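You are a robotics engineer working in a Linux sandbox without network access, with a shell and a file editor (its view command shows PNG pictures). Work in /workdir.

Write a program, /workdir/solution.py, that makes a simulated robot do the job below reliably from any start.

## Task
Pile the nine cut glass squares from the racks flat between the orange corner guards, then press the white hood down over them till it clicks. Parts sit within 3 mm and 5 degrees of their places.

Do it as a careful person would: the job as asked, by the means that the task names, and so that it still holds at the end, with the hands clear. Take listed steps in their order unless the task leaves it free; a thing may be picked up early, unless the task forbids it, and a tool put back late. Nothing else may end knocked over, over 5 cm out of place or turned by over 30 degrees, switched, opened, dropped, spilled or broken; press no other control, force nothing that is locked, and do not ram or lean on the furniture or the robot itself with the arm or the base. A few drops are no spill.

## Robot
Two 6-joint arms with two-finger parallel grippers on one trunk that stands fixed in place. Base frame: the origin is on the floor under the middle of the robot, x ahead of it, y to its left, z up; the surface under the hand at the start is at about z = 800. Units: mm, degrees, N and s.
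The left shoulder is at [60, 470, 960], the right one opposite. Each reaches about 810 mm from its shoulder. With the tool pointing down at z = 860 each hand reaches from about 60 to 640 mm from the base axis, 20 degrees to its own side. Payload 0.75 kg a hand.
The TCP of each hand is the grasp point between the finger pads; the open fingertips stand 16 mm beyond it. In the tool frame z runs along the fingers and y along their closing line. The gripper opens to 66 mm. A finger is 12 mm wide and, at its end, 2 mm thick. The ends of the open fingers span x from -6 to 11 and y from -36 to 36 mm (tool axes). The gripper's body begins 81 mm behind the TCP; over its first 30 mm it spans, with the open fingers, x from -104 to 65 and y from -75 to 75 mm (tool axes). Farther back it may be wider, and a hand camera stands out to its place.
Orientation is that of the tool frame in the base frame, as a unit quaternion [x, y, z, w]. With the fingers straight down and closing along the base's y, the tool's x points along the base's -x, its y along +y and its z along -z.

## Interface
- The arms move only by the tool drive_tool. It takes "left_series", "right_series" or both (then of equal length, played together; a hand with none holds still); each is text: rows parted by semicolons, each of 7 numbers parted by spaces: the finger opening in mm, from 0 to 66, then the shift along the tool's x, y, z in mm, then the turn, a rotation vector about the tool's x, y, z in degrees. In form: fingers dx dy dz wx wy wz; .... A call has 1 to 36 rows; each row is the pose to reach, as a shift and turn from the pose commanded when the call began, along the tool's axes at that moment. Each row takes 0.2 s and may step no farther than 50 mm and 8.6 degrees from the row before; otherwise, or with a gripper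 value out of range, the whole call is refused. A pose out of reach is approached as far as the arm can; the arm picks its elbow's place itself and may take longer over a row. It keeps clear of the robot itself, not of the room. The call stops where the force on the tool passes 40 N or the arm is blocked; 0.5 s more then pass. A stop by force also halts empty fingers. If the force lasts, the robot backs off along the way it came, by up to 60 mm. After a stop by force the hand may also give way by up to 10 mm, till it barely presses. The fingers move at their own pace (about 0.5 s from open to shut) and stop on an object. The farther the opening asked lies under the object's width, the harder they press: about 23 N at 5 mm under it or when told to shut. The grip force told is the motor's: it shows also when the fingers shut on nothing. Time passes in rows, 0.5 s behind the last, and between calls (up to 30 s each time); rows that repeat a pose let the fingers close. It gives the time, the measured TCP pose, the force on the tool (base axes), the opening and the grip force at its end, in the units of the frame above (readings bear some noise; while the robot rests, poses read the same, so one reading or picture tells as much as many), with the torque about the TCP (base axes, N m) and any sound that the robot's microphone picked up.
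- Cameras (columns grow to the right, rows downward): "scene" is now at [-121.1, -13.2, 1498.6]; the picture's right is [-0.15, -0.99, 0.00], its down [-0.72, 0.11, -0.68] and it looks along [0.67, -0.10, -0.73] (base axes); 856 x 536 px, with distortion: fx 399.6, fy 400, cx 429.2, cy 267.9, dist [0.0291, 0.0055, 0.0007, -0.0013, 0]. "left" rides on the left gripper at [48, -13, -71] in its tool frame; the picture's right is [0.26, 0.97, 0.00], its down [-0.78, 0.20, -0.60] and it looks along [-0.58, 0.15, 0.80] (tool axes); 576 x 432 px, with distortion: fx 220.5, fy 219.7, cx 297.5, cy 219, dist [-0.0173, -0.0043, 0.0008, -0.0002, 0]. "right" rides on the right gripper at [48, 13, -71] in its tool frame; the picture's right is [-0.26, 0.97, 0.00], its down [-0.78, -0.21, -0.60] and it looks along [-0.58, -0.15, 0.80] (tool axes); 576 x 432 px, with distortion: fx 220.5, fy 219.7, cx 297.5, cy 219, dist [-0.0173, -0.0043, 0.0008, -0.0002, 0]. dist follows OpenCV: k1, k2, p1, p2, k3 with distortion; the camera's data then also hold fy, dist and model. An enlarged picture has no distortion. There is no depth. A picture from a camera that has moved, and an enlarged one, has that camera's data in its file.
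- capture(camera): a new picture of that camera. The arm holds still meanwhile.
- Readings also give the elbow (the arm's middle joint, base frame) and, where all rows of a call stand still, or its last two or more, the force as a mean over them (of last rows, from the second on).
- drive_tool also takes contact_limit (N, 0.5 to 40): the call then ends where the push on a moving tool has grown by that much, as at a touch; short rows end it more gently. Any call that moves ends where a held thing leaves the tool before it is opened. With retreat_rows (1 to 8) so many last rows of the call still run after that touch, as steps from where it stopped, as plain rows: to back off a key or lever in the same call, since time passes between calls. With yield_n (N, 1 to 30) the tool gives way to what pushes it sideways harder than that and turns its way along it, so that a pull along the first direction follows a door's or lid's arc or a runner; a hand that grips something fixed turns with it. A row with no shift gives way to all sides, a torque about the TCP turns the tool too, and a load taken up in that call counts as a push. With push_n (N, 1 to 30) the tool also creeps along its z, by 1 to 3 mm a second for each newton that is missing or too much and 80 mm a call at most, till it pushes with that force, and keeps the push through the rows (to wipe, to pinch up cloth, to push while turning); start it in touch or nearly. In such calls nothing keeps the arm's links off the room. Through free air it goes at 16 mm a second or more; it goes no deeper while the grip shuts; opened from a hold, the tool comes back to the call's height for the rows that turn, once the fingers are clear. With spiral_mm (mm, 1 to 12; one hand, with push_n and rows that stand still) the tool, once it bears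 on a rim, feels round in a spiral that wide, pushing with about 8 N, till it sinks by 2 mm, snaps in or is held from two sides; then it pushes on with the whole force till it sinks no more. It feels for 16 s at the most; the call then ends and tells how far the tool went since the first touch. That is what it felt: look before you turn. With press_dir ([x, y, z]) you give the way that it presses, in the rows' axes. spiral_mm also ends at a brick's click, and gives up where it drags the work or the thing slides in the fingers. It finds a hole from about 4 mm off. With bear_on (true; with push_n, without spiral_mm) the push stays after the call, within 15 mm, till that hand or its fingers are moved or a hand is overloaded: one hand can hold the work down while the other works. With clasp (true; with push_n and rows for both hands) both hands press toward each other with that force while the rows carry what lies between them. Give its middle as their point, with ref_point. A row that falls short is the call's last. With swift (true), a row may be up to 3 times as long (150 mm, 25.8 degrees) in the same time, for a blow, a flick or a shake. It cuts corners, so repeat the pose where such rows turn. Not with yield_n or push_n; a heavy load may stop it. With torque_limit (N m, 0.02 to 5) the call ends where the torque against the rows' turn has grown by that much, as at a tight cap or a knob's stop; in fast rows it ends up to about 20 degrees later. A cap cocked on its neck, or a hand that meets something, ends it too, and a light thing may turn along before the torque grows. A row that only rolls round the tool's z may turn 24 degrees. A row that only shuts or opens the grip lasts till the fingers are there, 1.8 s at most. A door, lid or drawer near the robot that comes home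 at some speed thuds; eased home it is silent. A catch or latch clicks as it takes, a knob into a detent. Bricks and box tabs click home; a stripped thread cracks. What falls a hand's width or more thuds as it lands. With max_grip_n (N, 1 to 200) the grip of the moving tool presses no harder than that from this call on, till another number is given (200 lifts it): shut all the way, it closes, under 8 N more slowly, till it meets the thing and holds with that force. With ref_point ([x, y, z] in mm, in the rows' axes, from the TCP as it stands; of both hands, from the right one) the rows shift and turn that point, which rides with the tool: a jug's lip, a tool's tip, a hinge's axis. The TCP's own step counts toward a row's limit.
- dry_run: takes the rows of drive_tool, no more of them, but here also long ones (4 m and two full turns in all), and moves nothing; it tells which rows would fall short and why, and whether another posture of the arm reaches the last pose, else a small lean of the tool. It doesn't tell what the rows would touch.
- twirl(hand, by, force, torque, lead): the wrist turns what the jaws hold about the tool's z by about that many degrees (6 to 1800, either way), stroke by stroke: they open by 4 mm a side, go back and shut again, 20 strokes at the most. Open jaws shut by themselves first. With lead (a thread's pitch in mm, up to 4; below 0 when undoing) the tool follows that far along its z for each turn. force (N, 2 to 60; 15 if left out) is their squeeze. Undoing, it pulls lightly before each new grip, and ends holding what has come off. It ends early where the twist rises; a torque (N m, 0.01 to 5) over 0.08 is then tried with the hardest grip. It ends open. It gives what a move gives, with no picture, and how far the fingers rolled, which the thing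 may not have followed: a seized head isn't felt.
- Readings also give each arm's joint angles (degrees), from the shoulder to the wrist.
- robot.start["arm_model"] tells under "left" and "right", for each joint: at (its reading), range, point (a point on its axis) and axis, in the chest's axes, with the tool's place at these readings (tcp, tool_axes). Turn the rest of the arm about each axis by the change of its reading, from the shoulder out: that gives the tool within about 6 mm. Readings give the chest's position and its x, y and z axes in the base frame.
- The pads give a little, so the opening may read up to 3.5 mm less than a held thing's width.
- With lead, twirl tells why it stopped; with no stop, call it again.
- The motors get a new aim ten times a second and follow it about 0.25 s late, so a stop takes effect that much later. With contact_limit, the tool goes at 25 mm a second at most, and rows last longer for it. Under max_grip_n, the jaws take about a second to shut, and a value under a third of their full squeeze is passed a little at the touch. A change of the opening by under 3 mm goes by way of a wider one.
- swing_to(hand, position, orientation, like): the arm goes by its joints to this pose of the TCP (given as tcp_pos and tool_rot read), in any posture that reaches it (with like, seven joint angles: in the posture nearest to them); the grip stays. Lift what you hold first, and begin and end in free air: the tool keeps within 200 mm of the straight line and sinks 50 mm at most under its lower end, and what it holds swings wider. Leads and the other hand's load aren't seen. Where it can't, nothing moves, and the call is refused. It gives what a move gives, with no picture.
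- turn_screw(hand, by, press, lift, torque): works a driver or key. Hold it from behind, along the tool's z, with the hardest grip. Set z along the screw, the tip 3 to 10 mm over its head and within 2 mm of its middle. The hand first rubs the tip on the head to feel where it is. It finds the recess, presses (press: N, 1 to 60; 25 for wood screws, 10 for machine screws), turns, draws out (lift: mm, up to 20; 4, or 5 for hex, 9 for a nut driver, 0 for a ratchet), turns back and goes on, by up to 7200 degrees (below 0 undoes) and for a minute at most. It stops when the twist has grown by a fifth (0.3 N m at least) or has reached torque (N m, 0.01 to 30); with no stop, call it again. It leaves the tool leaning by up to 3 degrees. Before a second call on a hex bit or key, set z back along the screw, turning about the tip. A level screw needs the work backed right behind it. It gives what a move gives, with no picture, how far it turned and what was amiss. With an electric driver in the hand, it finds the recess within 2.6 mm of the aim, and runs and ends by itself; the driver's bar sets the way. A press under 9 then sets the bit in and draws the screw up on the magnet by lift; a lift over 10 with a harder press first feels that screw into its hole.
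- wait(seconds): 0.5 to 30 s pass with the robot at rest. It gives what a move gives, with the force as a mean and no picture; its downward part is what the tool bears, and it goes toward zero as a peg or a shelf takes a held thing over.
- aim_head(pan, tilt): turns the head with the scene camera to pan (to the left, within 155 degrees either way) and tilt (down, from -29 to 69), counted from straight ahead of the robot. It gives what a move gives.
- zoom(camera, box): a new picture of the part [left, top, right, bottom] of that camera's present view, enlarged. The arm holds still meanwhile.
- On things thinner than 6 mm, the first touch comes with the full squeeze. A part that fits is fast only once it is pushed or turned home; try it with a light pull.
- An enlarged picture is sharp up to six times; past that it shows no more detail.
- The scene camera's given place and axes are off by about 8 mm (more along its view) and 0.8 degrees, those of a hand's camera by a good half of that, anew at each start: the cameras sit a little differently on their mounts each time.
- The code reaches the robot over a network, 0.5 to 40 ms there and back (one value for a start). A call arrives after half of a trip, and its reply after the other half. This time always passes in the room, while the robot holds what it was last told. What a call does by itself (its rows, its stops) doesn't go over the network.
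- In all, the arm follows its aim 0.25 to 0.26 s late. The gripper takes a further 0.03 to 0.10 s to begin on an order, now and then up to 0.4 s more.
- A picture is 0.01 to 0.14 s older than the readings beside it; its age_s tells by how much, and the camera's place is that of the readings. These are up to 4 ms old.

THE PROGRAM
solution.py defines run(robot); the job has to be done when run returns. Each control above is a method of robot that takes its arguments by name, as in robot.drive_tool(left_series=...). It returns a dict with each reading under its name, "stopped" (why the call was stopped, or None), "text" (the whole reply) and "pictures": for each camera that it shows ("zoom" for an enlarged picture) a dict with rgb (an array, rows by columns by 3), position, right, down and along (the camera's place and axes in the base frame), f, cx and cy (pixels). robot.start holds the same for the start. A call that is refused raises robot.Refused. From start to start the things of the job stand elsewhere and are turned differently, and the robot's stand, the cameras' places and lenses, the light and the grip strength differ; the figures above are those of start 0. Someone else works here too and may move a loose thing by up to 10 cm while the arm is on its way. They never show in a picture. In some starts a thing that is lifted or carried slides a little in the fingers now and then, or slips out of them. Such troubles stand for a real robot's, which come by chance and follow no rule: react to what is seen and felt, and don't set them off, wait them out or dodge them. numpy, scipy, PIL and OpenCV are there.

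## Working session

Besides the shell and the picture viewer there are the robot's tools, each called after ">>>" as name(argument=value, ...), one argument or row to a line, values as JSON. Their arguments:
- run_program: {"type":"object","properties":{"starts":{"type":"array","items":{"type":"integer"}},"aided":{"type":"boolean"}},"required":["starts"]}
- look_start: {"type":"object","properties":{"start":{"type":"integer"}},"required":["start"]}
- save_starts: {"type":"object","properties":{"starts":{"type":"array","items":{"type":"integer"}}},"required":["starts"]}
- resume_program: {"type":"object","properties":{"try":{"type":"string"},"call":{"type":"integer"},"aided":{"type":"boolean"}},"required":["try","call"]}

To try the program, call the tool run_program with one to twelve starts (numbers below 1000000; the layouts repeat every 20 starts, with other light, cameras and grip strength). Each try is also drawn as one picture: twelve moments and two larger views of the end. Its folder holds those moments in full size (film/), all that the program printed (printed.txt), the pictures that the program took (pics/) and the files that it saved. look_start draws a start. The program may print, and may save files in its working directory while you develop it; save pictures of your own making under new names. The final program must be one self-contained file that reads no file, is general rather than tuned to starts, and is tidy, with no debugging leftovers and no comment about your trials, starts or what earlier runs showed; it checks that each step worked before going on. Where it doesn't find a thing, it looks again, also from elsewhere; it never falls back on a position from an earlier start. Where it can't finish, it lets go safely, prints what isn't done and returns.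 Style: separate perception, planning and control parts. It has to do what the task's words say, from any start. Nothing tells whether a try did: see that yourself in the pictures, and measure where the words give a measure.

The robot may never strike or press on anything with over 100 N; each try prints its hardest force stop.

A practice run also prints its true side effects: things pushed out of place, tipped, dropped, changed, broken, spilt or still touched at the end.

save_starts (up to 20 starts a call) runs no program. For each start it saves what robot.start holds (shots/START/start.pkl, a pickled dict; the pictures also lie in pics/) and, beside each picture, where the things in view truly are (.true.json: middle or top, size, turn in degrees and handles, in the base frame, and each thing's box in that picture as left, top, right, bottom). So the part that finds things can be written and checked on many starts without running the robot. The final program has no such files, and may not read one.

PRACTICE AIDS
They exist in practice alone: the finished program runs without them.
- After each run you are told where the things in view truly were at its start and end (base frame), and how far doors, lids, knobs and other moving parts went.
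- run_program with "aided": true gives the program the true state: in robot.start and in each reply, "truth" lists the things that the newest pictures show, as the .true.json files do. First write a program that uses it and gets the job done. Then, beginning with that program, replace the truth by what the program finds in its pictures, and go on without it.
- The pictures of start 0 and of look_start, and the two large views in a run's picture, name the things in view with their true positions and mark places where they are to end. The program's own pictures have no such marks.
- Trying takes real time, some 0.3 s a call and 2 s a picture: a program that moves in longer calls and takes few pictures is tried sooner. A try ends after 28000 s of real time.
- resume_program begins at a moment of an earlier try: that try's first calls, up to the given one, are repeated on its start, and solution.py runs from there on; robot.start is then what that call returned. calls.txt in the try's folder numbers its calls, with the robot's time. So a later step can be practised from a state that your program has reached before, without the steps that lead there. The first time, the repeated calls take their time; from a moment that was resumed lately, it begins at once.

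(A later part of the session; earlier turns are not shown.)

>>> run_program(
  starts=[1],
  aided=true,
)

```text
start 1: the program ran to its end; ended at 5 s after 8 calls; force stops 0; side effects: none; picture: runs/003_start1/film.png
truly, at the start (base frame, mm): square packing base middle [456.0, 107.0, 858.0], turned 159.0 degrees; cut glass square middle [391.0, 279.0, 871.0], turned -90.0 degrees; cut glass square middle [427.0, 279.0, 871.0], turned -90.0 degrees; cut glass square middle [463.0, 279.0, 871.0], turned -90.0 degrees; cut glass square middle [499.0, 279.0, 871.0], turned -90.0 degrees; cut glass square middle [535.0, 279.0, 871.0], turned -90.0 degrees; cut glass square middle [571.0, 279.0, 871.0], turned -90.0 degrees; cut glass square middle [366.0, -122.0, 871.0], turned -90.0 degrees; cut glass square middle [402.0, -121.0, 871.0], turned -90.0 degrees; cut glass square middle [438.0, -121.0, 871.0], turned -90.0 degrees; white packing hood middle [557.0, -116.0, 855.0], turned -90.0 degrees; packing board middle [481.0, 79.0, 818.0], turned -90.0 degrees; first square of the single glass strip middle [352.0, -347.0, 802.0], turned -91.0 degrees; second square of the single glass strip middle [461.0, -349.0, 802.0], turned -91.0 degrees; third square of the single glass strip middle [570.0, -351.0, 802.0], turned -91.0 degrees; leaflet middle [758.0, 28.0, 933.0], turned -88.0 degrees
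truly, at the end (base frame, mm): square packing base middle [456.0, 107.0, 858.0], turned 159.0 degrees; cut glass square middle [391.0, 279.0, 871.0], turned -90.0 degrees; cut glass square middle [427.0, 279.0, 871.0], turned -90.0 degrees; cut glass square middle [463.0, 279.0, 871.0], turned -90.0 degrees; cut glass square middle [499.0, 279.0, 871.0], turned -90.0 degrees; cut glass square middle [535.0, 279.0, 871.0], turned -90.0 degrees; cut glass square middle [571.0, 279.0, 871.0], turned -90.0 degrees; cut glass square middle [366.0, -122.0, 871.0], turned -90.0 degrees; cut glass square middle [402.0, -121.0, 871.0], turned -90.0 degrees; cut glass square middle [438.0, -121.0, 871.0], turned -90.0 degrees; white packing hood middle [557.0, -116.0, 855.0], turned -90.0 degrees; single glass square middle [358.0, -517.0, 802.0], turned -83.0 degrees; first square of the single glass strip middle [352.0, -347.0, 802.0], turned -91.0 degrees; second square of the single glass strip middle [461.0, -349.0, 802.0], turned -91.0 degrees
lt': 0, 'foot_top_z': [800.0, 805.0]}
{'name': 'second square of the single glass strip', 'centre': [461.0, -349.0, 802.0], 'size': [109.0, 109.0, 5.0], 'yaw': -91.0, 'tilt': 0, 'foot_top_z': [800.0, 805.0]}
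{'position': array([-122.8,   -9. , 1495.4]), 'right': array([-0.1058, -0.9944,  0.    ]), 'down': array([-0.7517,  0.08  , -0.6547]), 'along': array([ 0.651 , -0.0693, -0.7559]), 'f': 2295.3, 'cx': 905.1, 'cy': 294.1, 'age_s': 0.055, 'rgb': (537, 856, 3)}
{'position': array([-122.8,   -8.9, 1495.4]), 'right': array([-0.1058, -0.9944,  0.    ]), 'down': array([-0.7517,  0.08  , -0.6547]), 'along': array([ 0.651 , -0.0693, -0.7559]), 'f': 2295.3, 'cx': 346.3, 'cy': 518.3, 'age_s': 0.025, 'rgb': (537, 856, 3)}
{'position': array([-122.8,   -8.9, 1495.4]), 'right': array([-0.1058, -0.9944,  0.    ]), 'down': array([-0.7517,  0.08  , -0.6547]), 'along': array([ 0.651 , -0.0693, -0.7559]), 'f': 1660.0, 'cx': 1108.3, 'cy': 314.5, 'age_s': 0.041, 'rgb': (537, 856, 3)}
{'position': array([-122.8,   -8.9, 1495.4]), 'right': array([-0.1058, -0.9944,  0.    ]), 'down': array([-0.7517,  0.08  , -0.6547]), 'along': array([ 0.651 , -0.0693, -0.7559]), 'f': 2130.1, 'cx': 286.6, 'cy': 256.9, 'age_s': 0.024, 'rgb': (537, 856, 3)}
time: 5.0
left_tcp_pos: [302.2, 519.7, 1145.8]
left_tool_rot: [-0.002, 1.0, -0.004, -0.016]
left_contact_force: [0.0, -0.3, -4.5]
left_moment: [0.03, -0.14, 0.02]
left_opening: 65.7
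left_finger_force: 0.0
left_joint angles: [-11.6, -17.8, 0.0, 92.0, 0.0, 107.7, -11.5]
left_elbow: [26.5, 463.5, 1265.9]
right_tcp_pos: [304.8, -520.0, 1144.9]
right_tool_rot: [0.001, 1.0, 0.002, -0.008]
right_contact_force: [5.1, -0.7, 2.6]
right_moment: [-0.04, -0.17, -0.01]
right_opening: 65.8
right_finger_force: 0.1
right_joint angles: [-11.5, -17.9, 0.0, 92.3, 0.0, 106.7, -11.4]
right_elbow: [25.8, -465.0, 1264.5]
left joints allow a turn about the tool's z of: [160.0, -180.0]
chest position: [0.0, -0.2, 960.0]
chest axes: [[1.0, 0.0, 0.0], [0.0, 1.0, 0.0], [0.0, 0.0, 1.0]]
head pan, tilt: [-6.1, 49.1] dict_keys(['stopped', 'text', 'time', 'left_tcp_pos', 'left_tool_rot', 'left_contact_force', 'left_moment', 'left_opening', 'left_finger_force', 'left_joint angles', 'left_elbow', 'right_tcp_pos', 'right_tool_rot', 'right_contact_force', 'right_moment', 'right_opening', 'right_finger_force', 'right_joint angles', 'right_elbow', "left joints allow a turn about the tool's z of", 'chest position', 'chest axes', 'head pan, tilt', 'truth', 'pictures']) dict_keys([])
```

```bash
cd /workdir; ls -R runs/003_start1; cat runs/003_start1/calls.txt; head -c 5000 runs/003_start1/printed.txt
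```

```text
runs/003_start1:
calls.txt
film
film.png
pics
printed.txt
solution.py

runs/003_start1/film:
00_0s.png
01_0s.png
02_0s.png
03_4s.png
04_4s.png
05_4s.png
06_4s.png
07_4s.png
08_4s.png
09_5s.png
10_5s.png
11_5s.png

runs/003_start1/pics:
000_left.json
000_left.png
000_right.json
000_right.png
000_scene.json
000_scene.png
003_scene.json
003_scene.png
004_zoom.json
004_zoom.png
005_zoom.json
005_zoom.png
006_zoom.json
006_zoom.png
007_zoom.json
007_zoom.png
1 2.0 s swing_to
2 4.0 s swing_to
3 4.0 s capture
4 4.1 s zoom
5 4.2 s zoom
6 4.2 s zoom
7 4.3 s zoom
8 5.0 s drive_tool
/workdir/runs/003_start1 3.13.15 (main, Aug  5 2026, 12:25:43) [GCC 15.3.0] solution.py ['.link', 'solution.py', 'printed.txt', 'pics'] True
['Refused', '_answer', '_n', 'start']
dict_keys(['stopped', 'text', 'time', 'left_tcp_pos', 'left_tool_rot', 'left_contact_force', 'left_moment', 'left_opening', 'left_finger_force', 'left_joint angles', 'left_elbow', 'right_tcp_pos', 'right_tool_rot', 'right_contact_force', 'right_moment', 'right_opening', 'right_finger_force', 'right_joint angles', 'right_elbow', 'chest position', 'chest axes', 'head pan, tilt', 'truth', 'pictures', 'arm_model'])
[{'name': 'square packing base', 'centre': [456.0, 107.0, 858.0], 'size': [142.0, 142.0, 98.0], 'yaw': 159.0, 'tilt': 0, 'foot_top_z': [809.0, 907.0]}, {'name': 'cut glass square', 'centre': [391.0, 279.0, 871.0], 'size': [109.0, 109.0, 5.0], 'yaw': -90.0, 'tilt': 90, 'foot_top_z': [817.0, 926.0]}, {'name': 'cut glass square', 'centre': [427.0, 279.0, 871.0], 'size': [109.0, 109.0, 5.0], 'yaw': -90.0, 'tilt': 90, 'foot_top_z': [817.0, 926.0]}, {'name': 'cut glass square', 'centre': [463.0, 279.0, 871.0], 'size': [109.0, 109.0, 5.0], 'yaw': -90.0, 'tilt': 90, 'foot_top_z': [817.0, 926.0]}, {'name': 'cut glass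 square', 'centre': [499.0, 279.0, 871.0], 'size': [109.0, 109.0, 5.0], 'yaw': -90.0, 'tilt': 90, 'foot_top_z': [817.0, 926.0]}, {'name': 'cut glass square', 'centre': [535.0, 279.0, 871.0], 'size': [109.0, 109.0, 5.0], 'yaw': -90.0, 'tilt': 90, 'foot_top_z': [817.0, 926.0]}, {'name': 'cut glass square', 'centre': [571.0, 279.0, 871.0], 'size': [109.0, 109.0, 5.0], 'yaw': -90.0, 'tilt': 90, 'foot_top_z': [817.0, 926.0]}, {'name': 'cut glass square', 'centre': [366.0, -122.0, 871.0], 'size': [109.0, 109.0, 5.0], 'yaw': -90.0, 'tilt': 90, 'foot_top_z': [817.0, 926.0]}, {'name': 'cut glass square', 'centre': [402.0, -121.0, 871.0], 'size': [109.0, 109.0, 5.0], 'yaw': -90.0, 'tilt': 90, 'foot_top_z': [817.0, 926.0]}, {'name': 'cut glass square', 'centre': [438.0, -121.0, 871.0], 'size': [109.0, 109.0, 5.0], 'yaw': -90.0, 'tilt': 90, 'foot_top_z': [817.0, 926.0]}, {'name': 'white packing hood', 'centre': [557.0, -116.0, 855.0], 'size': [127.0, 127.0, 92.0], 'yaw': -90.0, 'tilt': 0, 'foot_top_z': [809.0, 900.0]}, {'name': 'packing board', 'centre': [481.0, 79.0, 818.0], 'size': [540.0, 290.0, 37.0], 'yaw': -90.0, 'tilt': 0, 'foot_top_z': [800.0, 837.0]}, {'name': 'first square of the single glass strip', 'centre': [352.0, -347.0, 802.0], 'size': [109.0, 109.0, 5.0], 'yaw': -91.0, 'tilt': 0, 'foot_top_z': [800.0, 805.0]}, {'name': 'second square of the single glass strip', 'centre': [461.0, -349.0, 802.0], 'size': [109.0, 109.0, 5.0], 'yaw': -91.0, 'tilt': 0, 'foot_top_z': [800.0, 805.0]}, {'name': 'third square of the single glass strip', 'centre': [570.0, -351.0, 802.0], 'size': [109.0, 109.0, 5.0], 'yaw': -91.0, 'tilt': 0, 'foot_top_z': [800.0, 805.0]}, {'name': 'leaflet', 'centre': [758.0, 28.0, 933.0], 'size': [420.0, 193.0, 265.0], 'yaw': -88.0, 'tilt': 0, 'foot_top_z': [800.0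, 1065.0]}]
time: 2.0
left_tcp_pos: [305.5, 519.9, 1144.7]
left_tool_rot: [-0.001, 1.0, -0.003, -0.01]
left_contact_force: [7.1, 0.6, 4.4]
left_moment: [-0.03, -0.12, 0.01]
left_opening: 65.7
left_finger_force: 0.0
left_joint angles: [-11.5, -17.7, 0.0, 92.1, 0.0, 106.7, -11.4]
left_elbow: [26.5, 463.5, 1265.9]
right_tcp_pos: [343.2, -86.0, 1037.8]
right_tool_rot: [-0.001, 1.0, -0.007, -0.005]
right_contact_force: [-1.2, -2.7, -1.6]
right_moment: [0.11, -0.08, -0.01]
right_opening: 65.8
right_finger_force: 0.0
right_joint angles: [53.6, 25.4, 0.0, 58.5, 0.1, 97.1, 53.4]
right_elbow: [166.6, -321.7, 1207.4]
chest position: [0.0, -0.2, 960.0]
chest axes: [[1.0, 0.0, 0.0], [0.0, 1.0, 0.0], [0.0, 0.0, 1.0]]
head pan, tilt: [-6.1, 49.1]
time: 4.0
left_tcp_pos: [305.0, 520.1, 1144.2]
left_tool_rot: [-0.002, 1.0, -0.003, -0.011]
left_contact_force: [5.7, 0.2, 3.2]
left_moment: [-0.01, -0.18, 0.01]
left_opening: 65.7
left_finger_force: 0.0
left_joint angles: [-11.6, -17.7, 0.0, 92.2, 0.0, 106.7, -11.5]
left_elbow: [26.5, 463.5, 1265.9]
right_tcp_pos: [305.6, -519.8, 1145.2]
right_tool_rot: [0.001, 1.0, 0.001, -0.008]
right_contact_force: [4.5, -0.2, 3.2]
right_moment: [0.0, -0.17, -0.04]
right_opening: 65.8
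right_finger_force: 0.1
right_joint angles: [-11.4, -17.8, 0.0, 92.1, 0.0, 106.6, -11.4]
right_elbow: [25.4, -463.2, 1265.8]
chest position: [0.0, -0.2, 960.0]
chest axes: [[1.0, -0.0001, 0.0], [0.0001, 1.0, 0.0], [0.0, 0.0, 1.0]]
head pan, tilt: [-6.1, 49.1]
taken dict_keys(['stopped', 'text', 'taken', 'truth', 'pictures'])
{'name': 'square packing base', 'centre': [456.0, 107.0, 858.0], 'size': [142.0, 142.0, 98.0], 'yaw': 159.0, 'tilt': 0, 'foot_top_z': [809.0, 907.0]}
{'name': 'cut glass square', 'centre': [391.0, 279.0, 871.0], 'size': [109.0, 109.0, 5.0], 'yaw': -90.0, 'tilt': 90, 'foot_top_z': [817.0, 926.0]}
{'name': 'cut glass square', 'centre': [427.0, 279.0, 871.0], 'size': [109.0, 109.0, 5.0], 'yaw': -90.0, 'tilt': 90, 'foot_top_z': [817.0, 926
```

View /workdir/runs/003_start1/film.png

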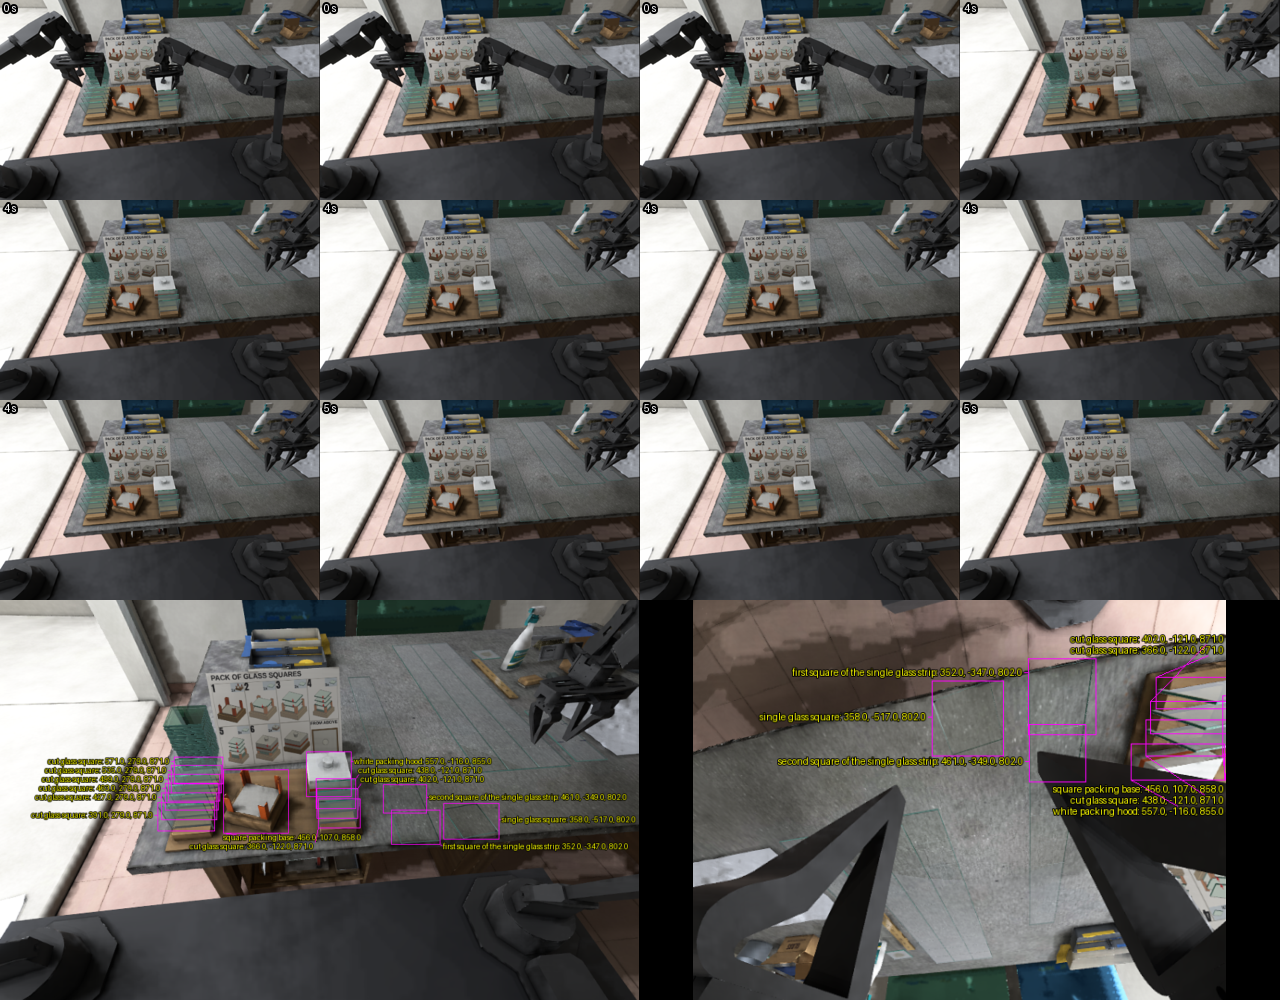

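View /workdir/runs/003_start1/pics/004_zoom.png

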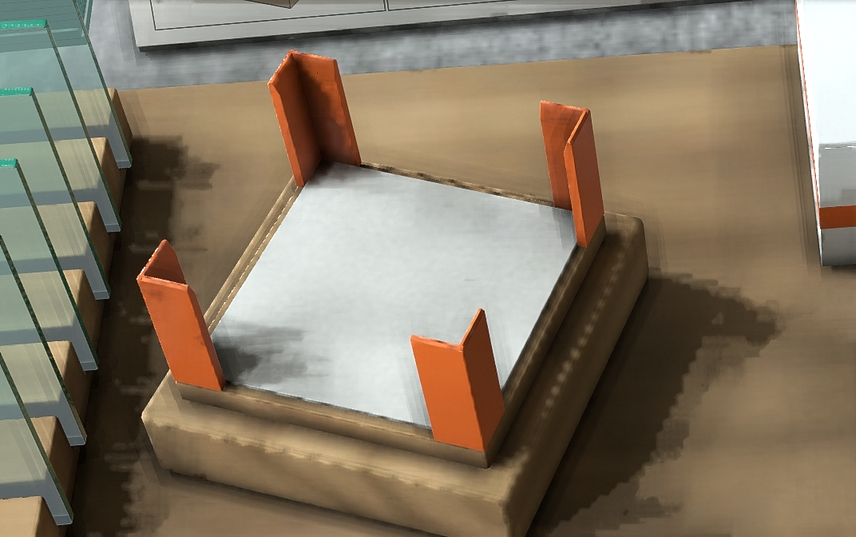

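View /workdir/runs/003_start1/pics/005_zoom.png

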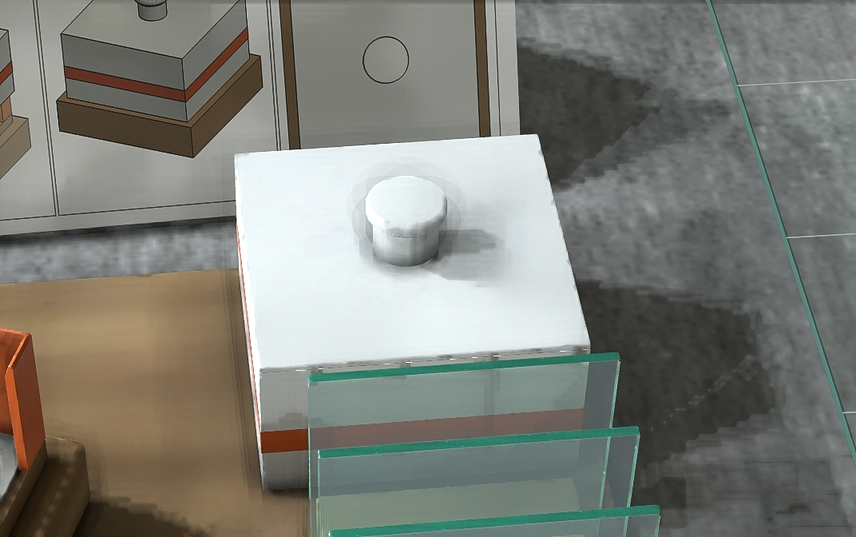

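View /workdir/runs/003_start1/pics/006_zoom.png

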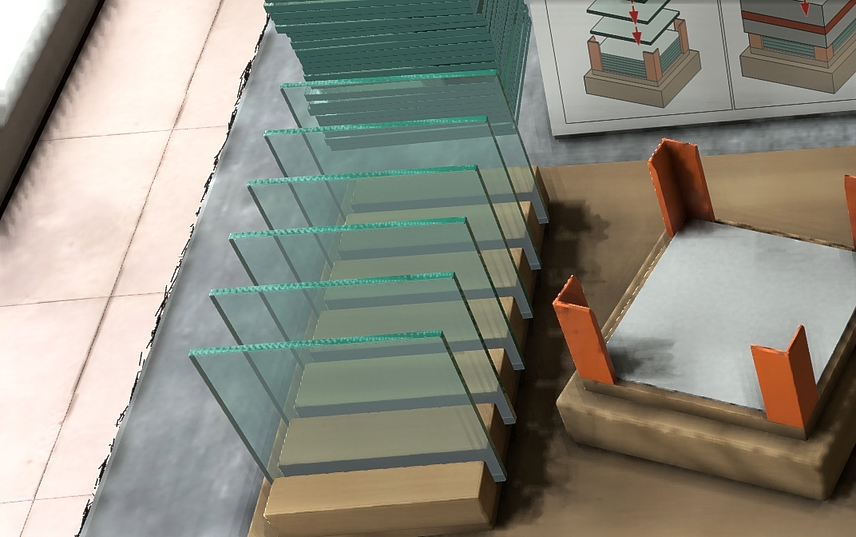

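View /workdir/runs/003_start1/pics/007_zoom.png

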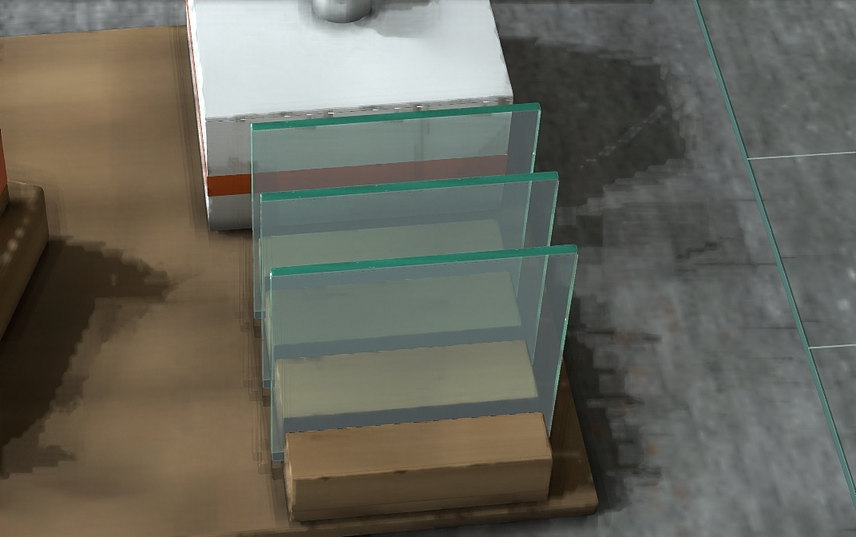

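```bash
cd /workdir; cat > solution.py <<'E'
import numpy as np, os, sys, pickle
from scipy.spatial.transform import Rotation as Rot
def proj(p,X):
    d=np.array(X)-p['position']; x,y,z=d@p['right'],d@p['down'],d@p['along']
    return p['cx']+p['f']*x/z,p['cy']+p['f']*y/z
def frame(z,y):
    z=np.array(z,float);z/=np.linalg.norm(z);y=np.array(y,float);y-=z*(y@z);y/=np.linalg.norm(y)
    return Rot.from_matrix(np.c_[np.cross(y,z),y,z]).as_quat().tolist()
def run(robot):
    robot.swing_to(hand='left',position=[300,520,1150],orientation=[0,1,0,0])
    robot.swing_to(hand='right',position=[300,-520,1150],orientation=[0,1,0,0])
    p=robot.capture(camera='scene')['pictures']['scene']
    def z(c,w,cam='scene'):
        u,v=proj(p,c)
        a=.625 if cam=='scene' else .75
        try: robot.zoom(camera=cam,box=[int(u-w),int(v-w*a),int(u+w),int(v+w*a)])
        except robot.Refused as e: print(e)
    z([758,28,933],110)
    z([456,107,880],40)
    # gripper views
    r=robot.swing_to(hand='left',position=[250,0,1150],orientation=frame([0,-1,0],[0.7,0,0.7])); print(r['text'])
    z([250,80,1150],140)
    r=robot.drive_tool(left_series='5 0 0 0 0 0 0;5 0 0 0 0 0 0;5 0 0 0 0 0 0'); print(r['text'])
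    z([250,80,1150],140)
    z([250,40,1150],72)
    robot.capture(camera='left')
    r=robot.swing_to(hand='left',position=[250,0,1150],orientation=frame([0,-1,0],[0.7,0,-0.7])); print(r['text'])
    z([250,80,1150],140)
    z([250,40,1150],72)
    r=robot.drive_tool(left_series='66 0 0 0 0 0 0;66 0 0 0 0 0 0;66 0 0 0 0 0 0'); print(r['text'])
    r=robot.swing_to(hand='left',position=[400,107,1000],orientation=[0,1,0,0]); print(r['text'])
    p=robot.capture(camera='left')['pictures']['left']
    z([456,107,880],120,'left')
    print(robot.dry_run(left_series='66 0 0 0 0 0 0;66 0 0 600 0 0 0'))
E
```

```text
(no output)
```

>>> run_program(
  starts=[1],
  aided=true,
)

```text
start 1: the program ran to its end; ended at 16 s after 19 calls; force stops 0; side effects: none; picture: runs/004_start1/film.png
truly, at the start (base frame, mm): square packing base middle [456.0, 107.0, 858.0], turned 159.0 degrees; cut glass square middle [391.0, 279.0, 871.0], turned -90.0 degrees; cut glass square middle [427.0, 279.0, 871.0], turned -90.0 degrees; cut glass square middle [463.0, 279.0, 871.0], turned -90.0 degrees; cut glass square middle [499.0, 279.0, 871.0], turned -90.0 degrees; cut glass square middle [535.0, 279.0, 871.0], turned -90.0 degrees; cut glass square middle [571.0, 279.0, 871.0], turned -90.0 degrees; cut glass square middle [366.0, -122.0, 871.0], turned -90.0 degrees; cut glass square middle [402.0, -121.0, 871.0], turned -90.0 degrees; cut glass square middle [438.0, -121.0, 871.0], turned -90.0 degrees; white packing hood middle [557.0, -116.0, 855.0], turned -90.0 degrees; packing board middle [481.0, 79.0, 818.0], turned -90.0 degrees; first square of the single glass strip middle [352.0, -347.0, 802.0], turned -91.0 degrees; second square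 of the single glass strip middle [461.0, -349.0, 802.0], turned -91.0 degrees; third square of the single glass strip middle [570.0, -351.0, 802.0], turned -91.0 degrees; leaflet middle [758.0, 28.0, 933.0], turned -88.0 degrees
truly, at the end (base frame, mm): square packing base middle [456.0, 107.0, 858.0], turned 159.0 degrees; cut glass square middle [391.0, 279.0, 871.0], turned -90.0 degrees; cut glass square middle [427.0, 279.0, 871.0], turned -90.0 degrees; cut glass square middle [463.0, 279.0, 871.0], turned -90.0 degrees; cut glass square middle [499.0, 279.0, 871.0], turned -90.0 degrees; cut glass square middle [535.0, 279.0, 871.0], turned -90.0 degrees; cut glass square middle [571.0, 279.0, 871.0], turned -90.0 degrees; cut glass square middle [366.0, -122.0, 871.0], turned -90.0 degrees; cut glass square middle [402.0, -121.0, 871.0], turned -90.0 degrees; cut glass square middle [438.0, -121.0, 871.0], turned -90.0 degrees; white packing hood middle [557.0, -116.0, 855.0], turned -90.0 degrees; packing board middle [481.0, 79.0, 818.0], turned -90.0 degrees; single glass square middle [358.0, -517.0, 802.0], turned -83.0 degrees; leaflet middle [758.0, 28.0, 933.0], turned -88.0 degrees; first square of the single glass strip middle [352.0, -347.0, 802.0], turned -91.0 degrees; stacked glass square middle [724.0, 314.0, 953.0], turned -89.0 degrees
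y 181.0 mm and 0.0 degrees; no clear posture reaches the last pose from here)', 'truth': [{'name': 'square packing base', 'centre': [456.0, 107.0, 858.0], 'size': [142.0, 142.0, 98.0], 'yaw': 159.0, 'tilt': 0, 'foot_top_z': [809.0, 907.0]}, {'name': 'cut glass square', 'centre': [391.0, 279.0, 871.0], 'size': [109.0, 109.0, 5.0], 'yaw': -90.0, 'tilt': 90, 'foot_top_z': [817.0, 926.0]}, {'name': 'cut glass square', 'centre': [427.0, 279.0, 871.0], 'size': [109.0, 109.0, 5.0], 'yaw': -90.0, 'tilt': 90, 'foot_top_z': [817.0, 926.0]}, {'name': 'cut glass square', 'centre': [463.0, 279.0, 871.0], 'size': [109.0, 109.0, 5.0], 'yaw': -90.0, 'tilt': 90, 'foot_top_z': [817.0, 926.0]}, {'name': 'cut glass square', 'centre': [499.0, 279.0, 871.0], 'size': [109.0, 109.0, 5.0], 'yaw': -90.0, 'tilt': 90, 'foot_top_z': [817.0, 926.0]}, {'name': 'cut glass square', 'centre': [535.0, 279.0, 871.0], 'size': [109.0, 109.0, 5.0], 'yaw': -90.0, 'tilt': 90, 'foot_top_z': [817.0, 926.0]}, {'name': 'cut glass square', 'centre': [571.0, 279.0, 871.0], 'size': [109.0, 109.0, 5.0], 'yaw': -90.0, 'tilt': 90, 'foot_top_z': [817.0, 926.0]}, {'name': 'cut glass square', 'centre': [366.0, -122.0, 871.0], 'size': [109.0, 109.0, 5.0], 'yaw': -90.0, 'tilt': 90, 'foot_top_z': [817.0, 926.0]}, {'name': 'cut glass square', 'centre': [402.0, -121.0, 871.0], 'size': [109.0, 109.0, 5.0], 'yaw': -90.0, 'tilt': 90, 'foot_top_z': [817.0, 926.0]}, {'name': 'cut glass square', 'centre': [438.0, -121.0, 871.0], 'size': [109.0, 109.0, 5.0], 'yaw': -90.0, 'tilt': 90, 'foot_top_z': [817.0, 926.0]}, {'name': 'white packing hood', 'centre': [557.0, -116.0, 855.0], 'size': [127.0, 127.0, 92.0], 'yaw': -90.0, 'tilt': 0, 'foot_top_z': [809.0, 900.0]}, {'name': 'packing board', 'centre': [481.0, 79.0, 818.0], 'size': [540.0,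 290.0, 37.0], 'yaw': -90.0, 'tilt': 0, 'foot_top_z': [800.0, 837.0]}, {'name': 'single glass square', 'centre': [358.0, -517.0, 802.0], 'size': [109.0, 109.0, 5.0], 'yaw': -83.0, 'tilt': 0, 'foot_top_z': [800.0, 805.0]}, {'name': 'leaflet', 'centre': [758.0, 28.0, 933.0], 'size': [420.0, 193.0, 265.0], 'yaw': -88.0, 'tilt': 0, 'foot_top_z': [800.0, 1065.0]}, {'name': 'first square of the single glass strip', 'centre': [352.0, -347.0, 802.0], 'size': [109.0, 109.0, 5.0], 'yaw': -91.0, 'tilt': 0, 'foot_top_z': [800.0, 805.0]}, {'name': 'stacked glass square', 'centre': [724.0, 314.0, 953.0], 'size': [109.0, 109.0, 5.0], 'yaw': -89.0, 'tilt': 1, 'foot_top_z': [950.0, 956.0]}], 'pictures': {}}
```

```bash
cd /workdir; ls runs/004_start1/pics/*.png; grep -E "^left|time" runs/004_start1/printed.txt | cut -c1-200; tail -c 4500 runs/004_start1/printed.txt | head -c 700
cat > mont.py <<'E'
import sys,cv2,numpy as np
def mont(files,out,cols=2,scale=1.0):
    ims=[cv2.imread(f) if isinstance(f,str) else f for f in files]
    h=max(i.shape[0] for i in ims);w=max(i.shape[1] for i in ims)
    ims=[cv2.copyMakeBorder(i,0,h-i.shape[0],0,w-i.shape[1],cv2.BORDER_CONSTANT) for i in ims]
    while len(ims)%cols: ims.append(np.zeros_like(ims[0]))
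    M=np.vstack([np.hstack(ims[i:i+cols]) for i in range(0,len(ims),cols)])
    if scale!=1: M=cv2.resize(M,None,fx=scale,fy=scale,interpolation=cv2.INTER_AREA)
    cv2.imwrite(out,M)
if __name__=='__main__': mont(sys.argv[4:],sys.argv[1],int(sys.argv[2]),float(sys.argv[3]))
E
cd runs/004_start1/pics; python3 /workdir/mont.py /workdir/pics/m.png 2 1 004_zoom.png 005_zoom.png 007_zoom.png 009_zoom.png 010_zoom.png 013_zoom.png
```

```text
runs/004_start1/pics/000_left.png
runs/004_start1/pics/000_right.png
runs/004_start1/pics/000_scene.png
runs/004_start1/pics/003_scene.png
runs/004_start1/pics/004_zoom.png
runs/004_start1/pics/005_zoom.png
runs/004_start1/pics/007_zoom.png
runs/004_start1/pics/010_zoom.png
runs/004_start1/pics/011_zoom.png
runs/004_start1/pics/012_left.png
runs/004_start1/pics/014_zoom.png
runs/004_start1/pics/015_zoom.png
runs/004_start1/pics/019_left.png
runs/004_start1/pics/020_zoom.png
time: 7.2
left_tcp_pos: [250.9, 0.5, 1149.9]
left_tool_rot: [0.654, 0.269, -0.271, 0.654]
left_contact_force: [0.6, -0.1, 2.8]
left_moment: [-0.04, -0.03, -0.13]
left_opening: 65.7
left_finger_force: 0.1
left_joint angles: [54.7, -1.4, 0.0, 113.3, 117.7, 40.9, -169.9]
left_elbow: [90.5, 428.1, 1261.5]
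time: 9.2
left_tcp_pos: [251.0, 0.2, 1147.9]
left_tool_rot: [0.655, 0.27, -0.27, 0.652]
left_contact_force: [0.4, 0.1, 1.4]
left_mean force: [0.8, 0.17, 2.04]
left_moment: [-0.1, -0.01, -0.08]
left_opening: 4.9
left_finger_force: 0.0
left_joint angles: [54.7, -1.3, 0.0, 113.3, 117.7, 40.7, -169.9]
left_elbow: [90.5, 428.1, 1261.5]
left joints allow a turn about the tool's z of: [0.0, -340.0]
time: 11.2
left_tcp_pos: [251.3, 0.1, 1147.2]
left_tool_rot: [0.273, 0.654, -0.65, 0.274]
left_contact_force: [0.2, -0.6, 2.6]
left_moment: [0.06, -0.07, 0.02]
left_opening: 4.9
left_finger_force: 0.2
left_joint angles: [54.7, -1.3, 0.0, 113.4, 117.8, 40.6, -80.5]
left_elbow: [91.0, 426.5, 1260.1]
time: 12.8
left_tcp_pos: [251.7, 0.1, 1145.3]
left_tool_rot: [0.269, 0.659, -0.649, 0.268]
left_contact_force: [-0.1, 0.5, 0.7]
left_mean force: [0.2, 0.58, 0.98]
left_moment: [-0.09, 0.04, -0.11]
left_opening: 65.7
left_finger_force: 0.0
left_joint angles: [54.8, -1.2, 0.0, 113.4, 117.4, 40.3, -79.4]
left_elbow: [91.0, 426.5, 1260.1]
left joints allow a turn about the tool's z of: [90.0, -250.0]
time: 15.9
left_tcp_pos: [396.4, 107.2, 993.2]
left_tool_rot: [0.003, 1.0, 0.004, -0.006]
left_contact_force: [-8.5, 8.3, -3.3]
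left_moment: [-0.15, -0.07, -0.02]
left_opening: 65.7
left_finger_force: 0.0
left_joint angles: [47.1, 29.0, 0.0, 61.1, 0.3, 90.7, 46.6]
left_elbow: [193.1, 324.7, 1197.2]
 [0.0, -0.2, 960.0]
chest axes: [[1.0, 0.0, 0.0], [0.0, 1.0, 0.0], [0.0, 0.0, 1.0]]
head pan, tilt: [-6.1, 49.1]
time: 12.8
left_tcp_pos: [251.7, 0.1, 1145.3]
left_tool_rot: [0.269, 0.659, -0.649, 0.268]
left_contact_force: [-0.1, 0.5, 0.7]
left_mean force: [0.2, 0.58, 0.98]
left_moment: [-0.09, 0.04, -0.11]
left_opening: 65.7
left_finger_force: 0.0
left_joint angles: [54.8, -1.2, 0.0, 113.4, 117.4, 40.3, -79.4]
left_elbow: [91.0, 426.5, 1260.1]
right_tcp_pos: [303.8, -520.2, 1144.5]
right_tool_rot: [0.001, 1.0, 0.003, -0.01]
right_contact_force: [3.3, -0.9, 0.1]
right_mean force: [3.59, -0.27, 1.62]
right_moment: [0.01, -0.12, 0.0]
right_opening: 65.8
right_finger_force: 0.0
right_joint ang[ WARN:0@0.100] global loadsave.cpp:275 findDecoder imread_('009_zoom.png'): can't open/read file: check file path/integrity
[ WARN:0@0.123] global loadsave.cpp:275 findDecoder imread_('013_zoom.png'): can't open/read file: check file path/integrity
Traceback (most recent call last):
  File "/workdir/mont.py", line 10, in <module>
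    if __name__=='__main__': mont(sys.argv[4:],sys.argv[1],int(sys.argv[2]),float(sys.argv[3]))
                             ~~~~^^^^^^^^^^^^^^^^^^^^^^^^^^^^^^^^^^^^^^^^^^^^^^^^^^^^^^^^^^^^^^
  File "/workdir/mont.py", line 4, in mont
    h=max(i.shape[0] for i in ims);w=max(i.shape[1] for i in ims)
  File "/workdir/mont.py", line 4, in <genexpr>
    h=max(i.shape[0] for i in ims);w=max(i.shape[1] for i in ims)
          ^^^^^^^
AttributeError: 'NoneType' object has no attribute 'shape'
```

View /workdir/pics/m.png

```text
The path /workdir/pics/m.png does not exist. Please provide a valid path.
```

```bash
cd /workdir/runs/004_start1/pics; python3 /workdir/mont.py /workdir/pics/m.png 2 1 004_zoom.png 005_zoom.png 007_zoom.png 010_zoom.png 011_zoom.png 014_zoom.png;  python3 /workdir/mont.py /workdir/pics/m2.png 2 1 015_zoom.png 012_left.png 019_left.png 020_zoom.png; grep -o "'text': '[^']*'" ../printed.txt | tail -1; grep -o "{'stopped.\{600\}" ../printed.txt
```

```text
'text': 'left hand would fall short: row 2 (row 2: joint 2 at its end (1 is at the shoulder); short by 181.0 mm and 0.0 degrees; no clear posture reaches the last pose from here)'
{'stopped': None, 'text': 'left hand would fall short: row 2 (row 2: joint 2 at its end (1 is at the shoulder); short by 181.0 mm and 0.0 degrees; no clear posture reaches the last pose from here)', 'left hand would fall short': 'row 2 (row 2: joint 2 at its end (1 is at the shoulder); short by 181.0 mm and 0.0 degrees; no clear posture reaches the last pose from here)', 'truth': [{'name': 'square packing base', 'centre': [456.0, 107.0, 858.0], 'size': [142.0, 142.0, 98.0], 'yaw': 159.0, 'tilt': 0, 'foot_top_z': [809.0, 907.0]}, {'name': 'cut glass square', 'centre': [391.0, 279.0, 871.0], 'size': [109
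```

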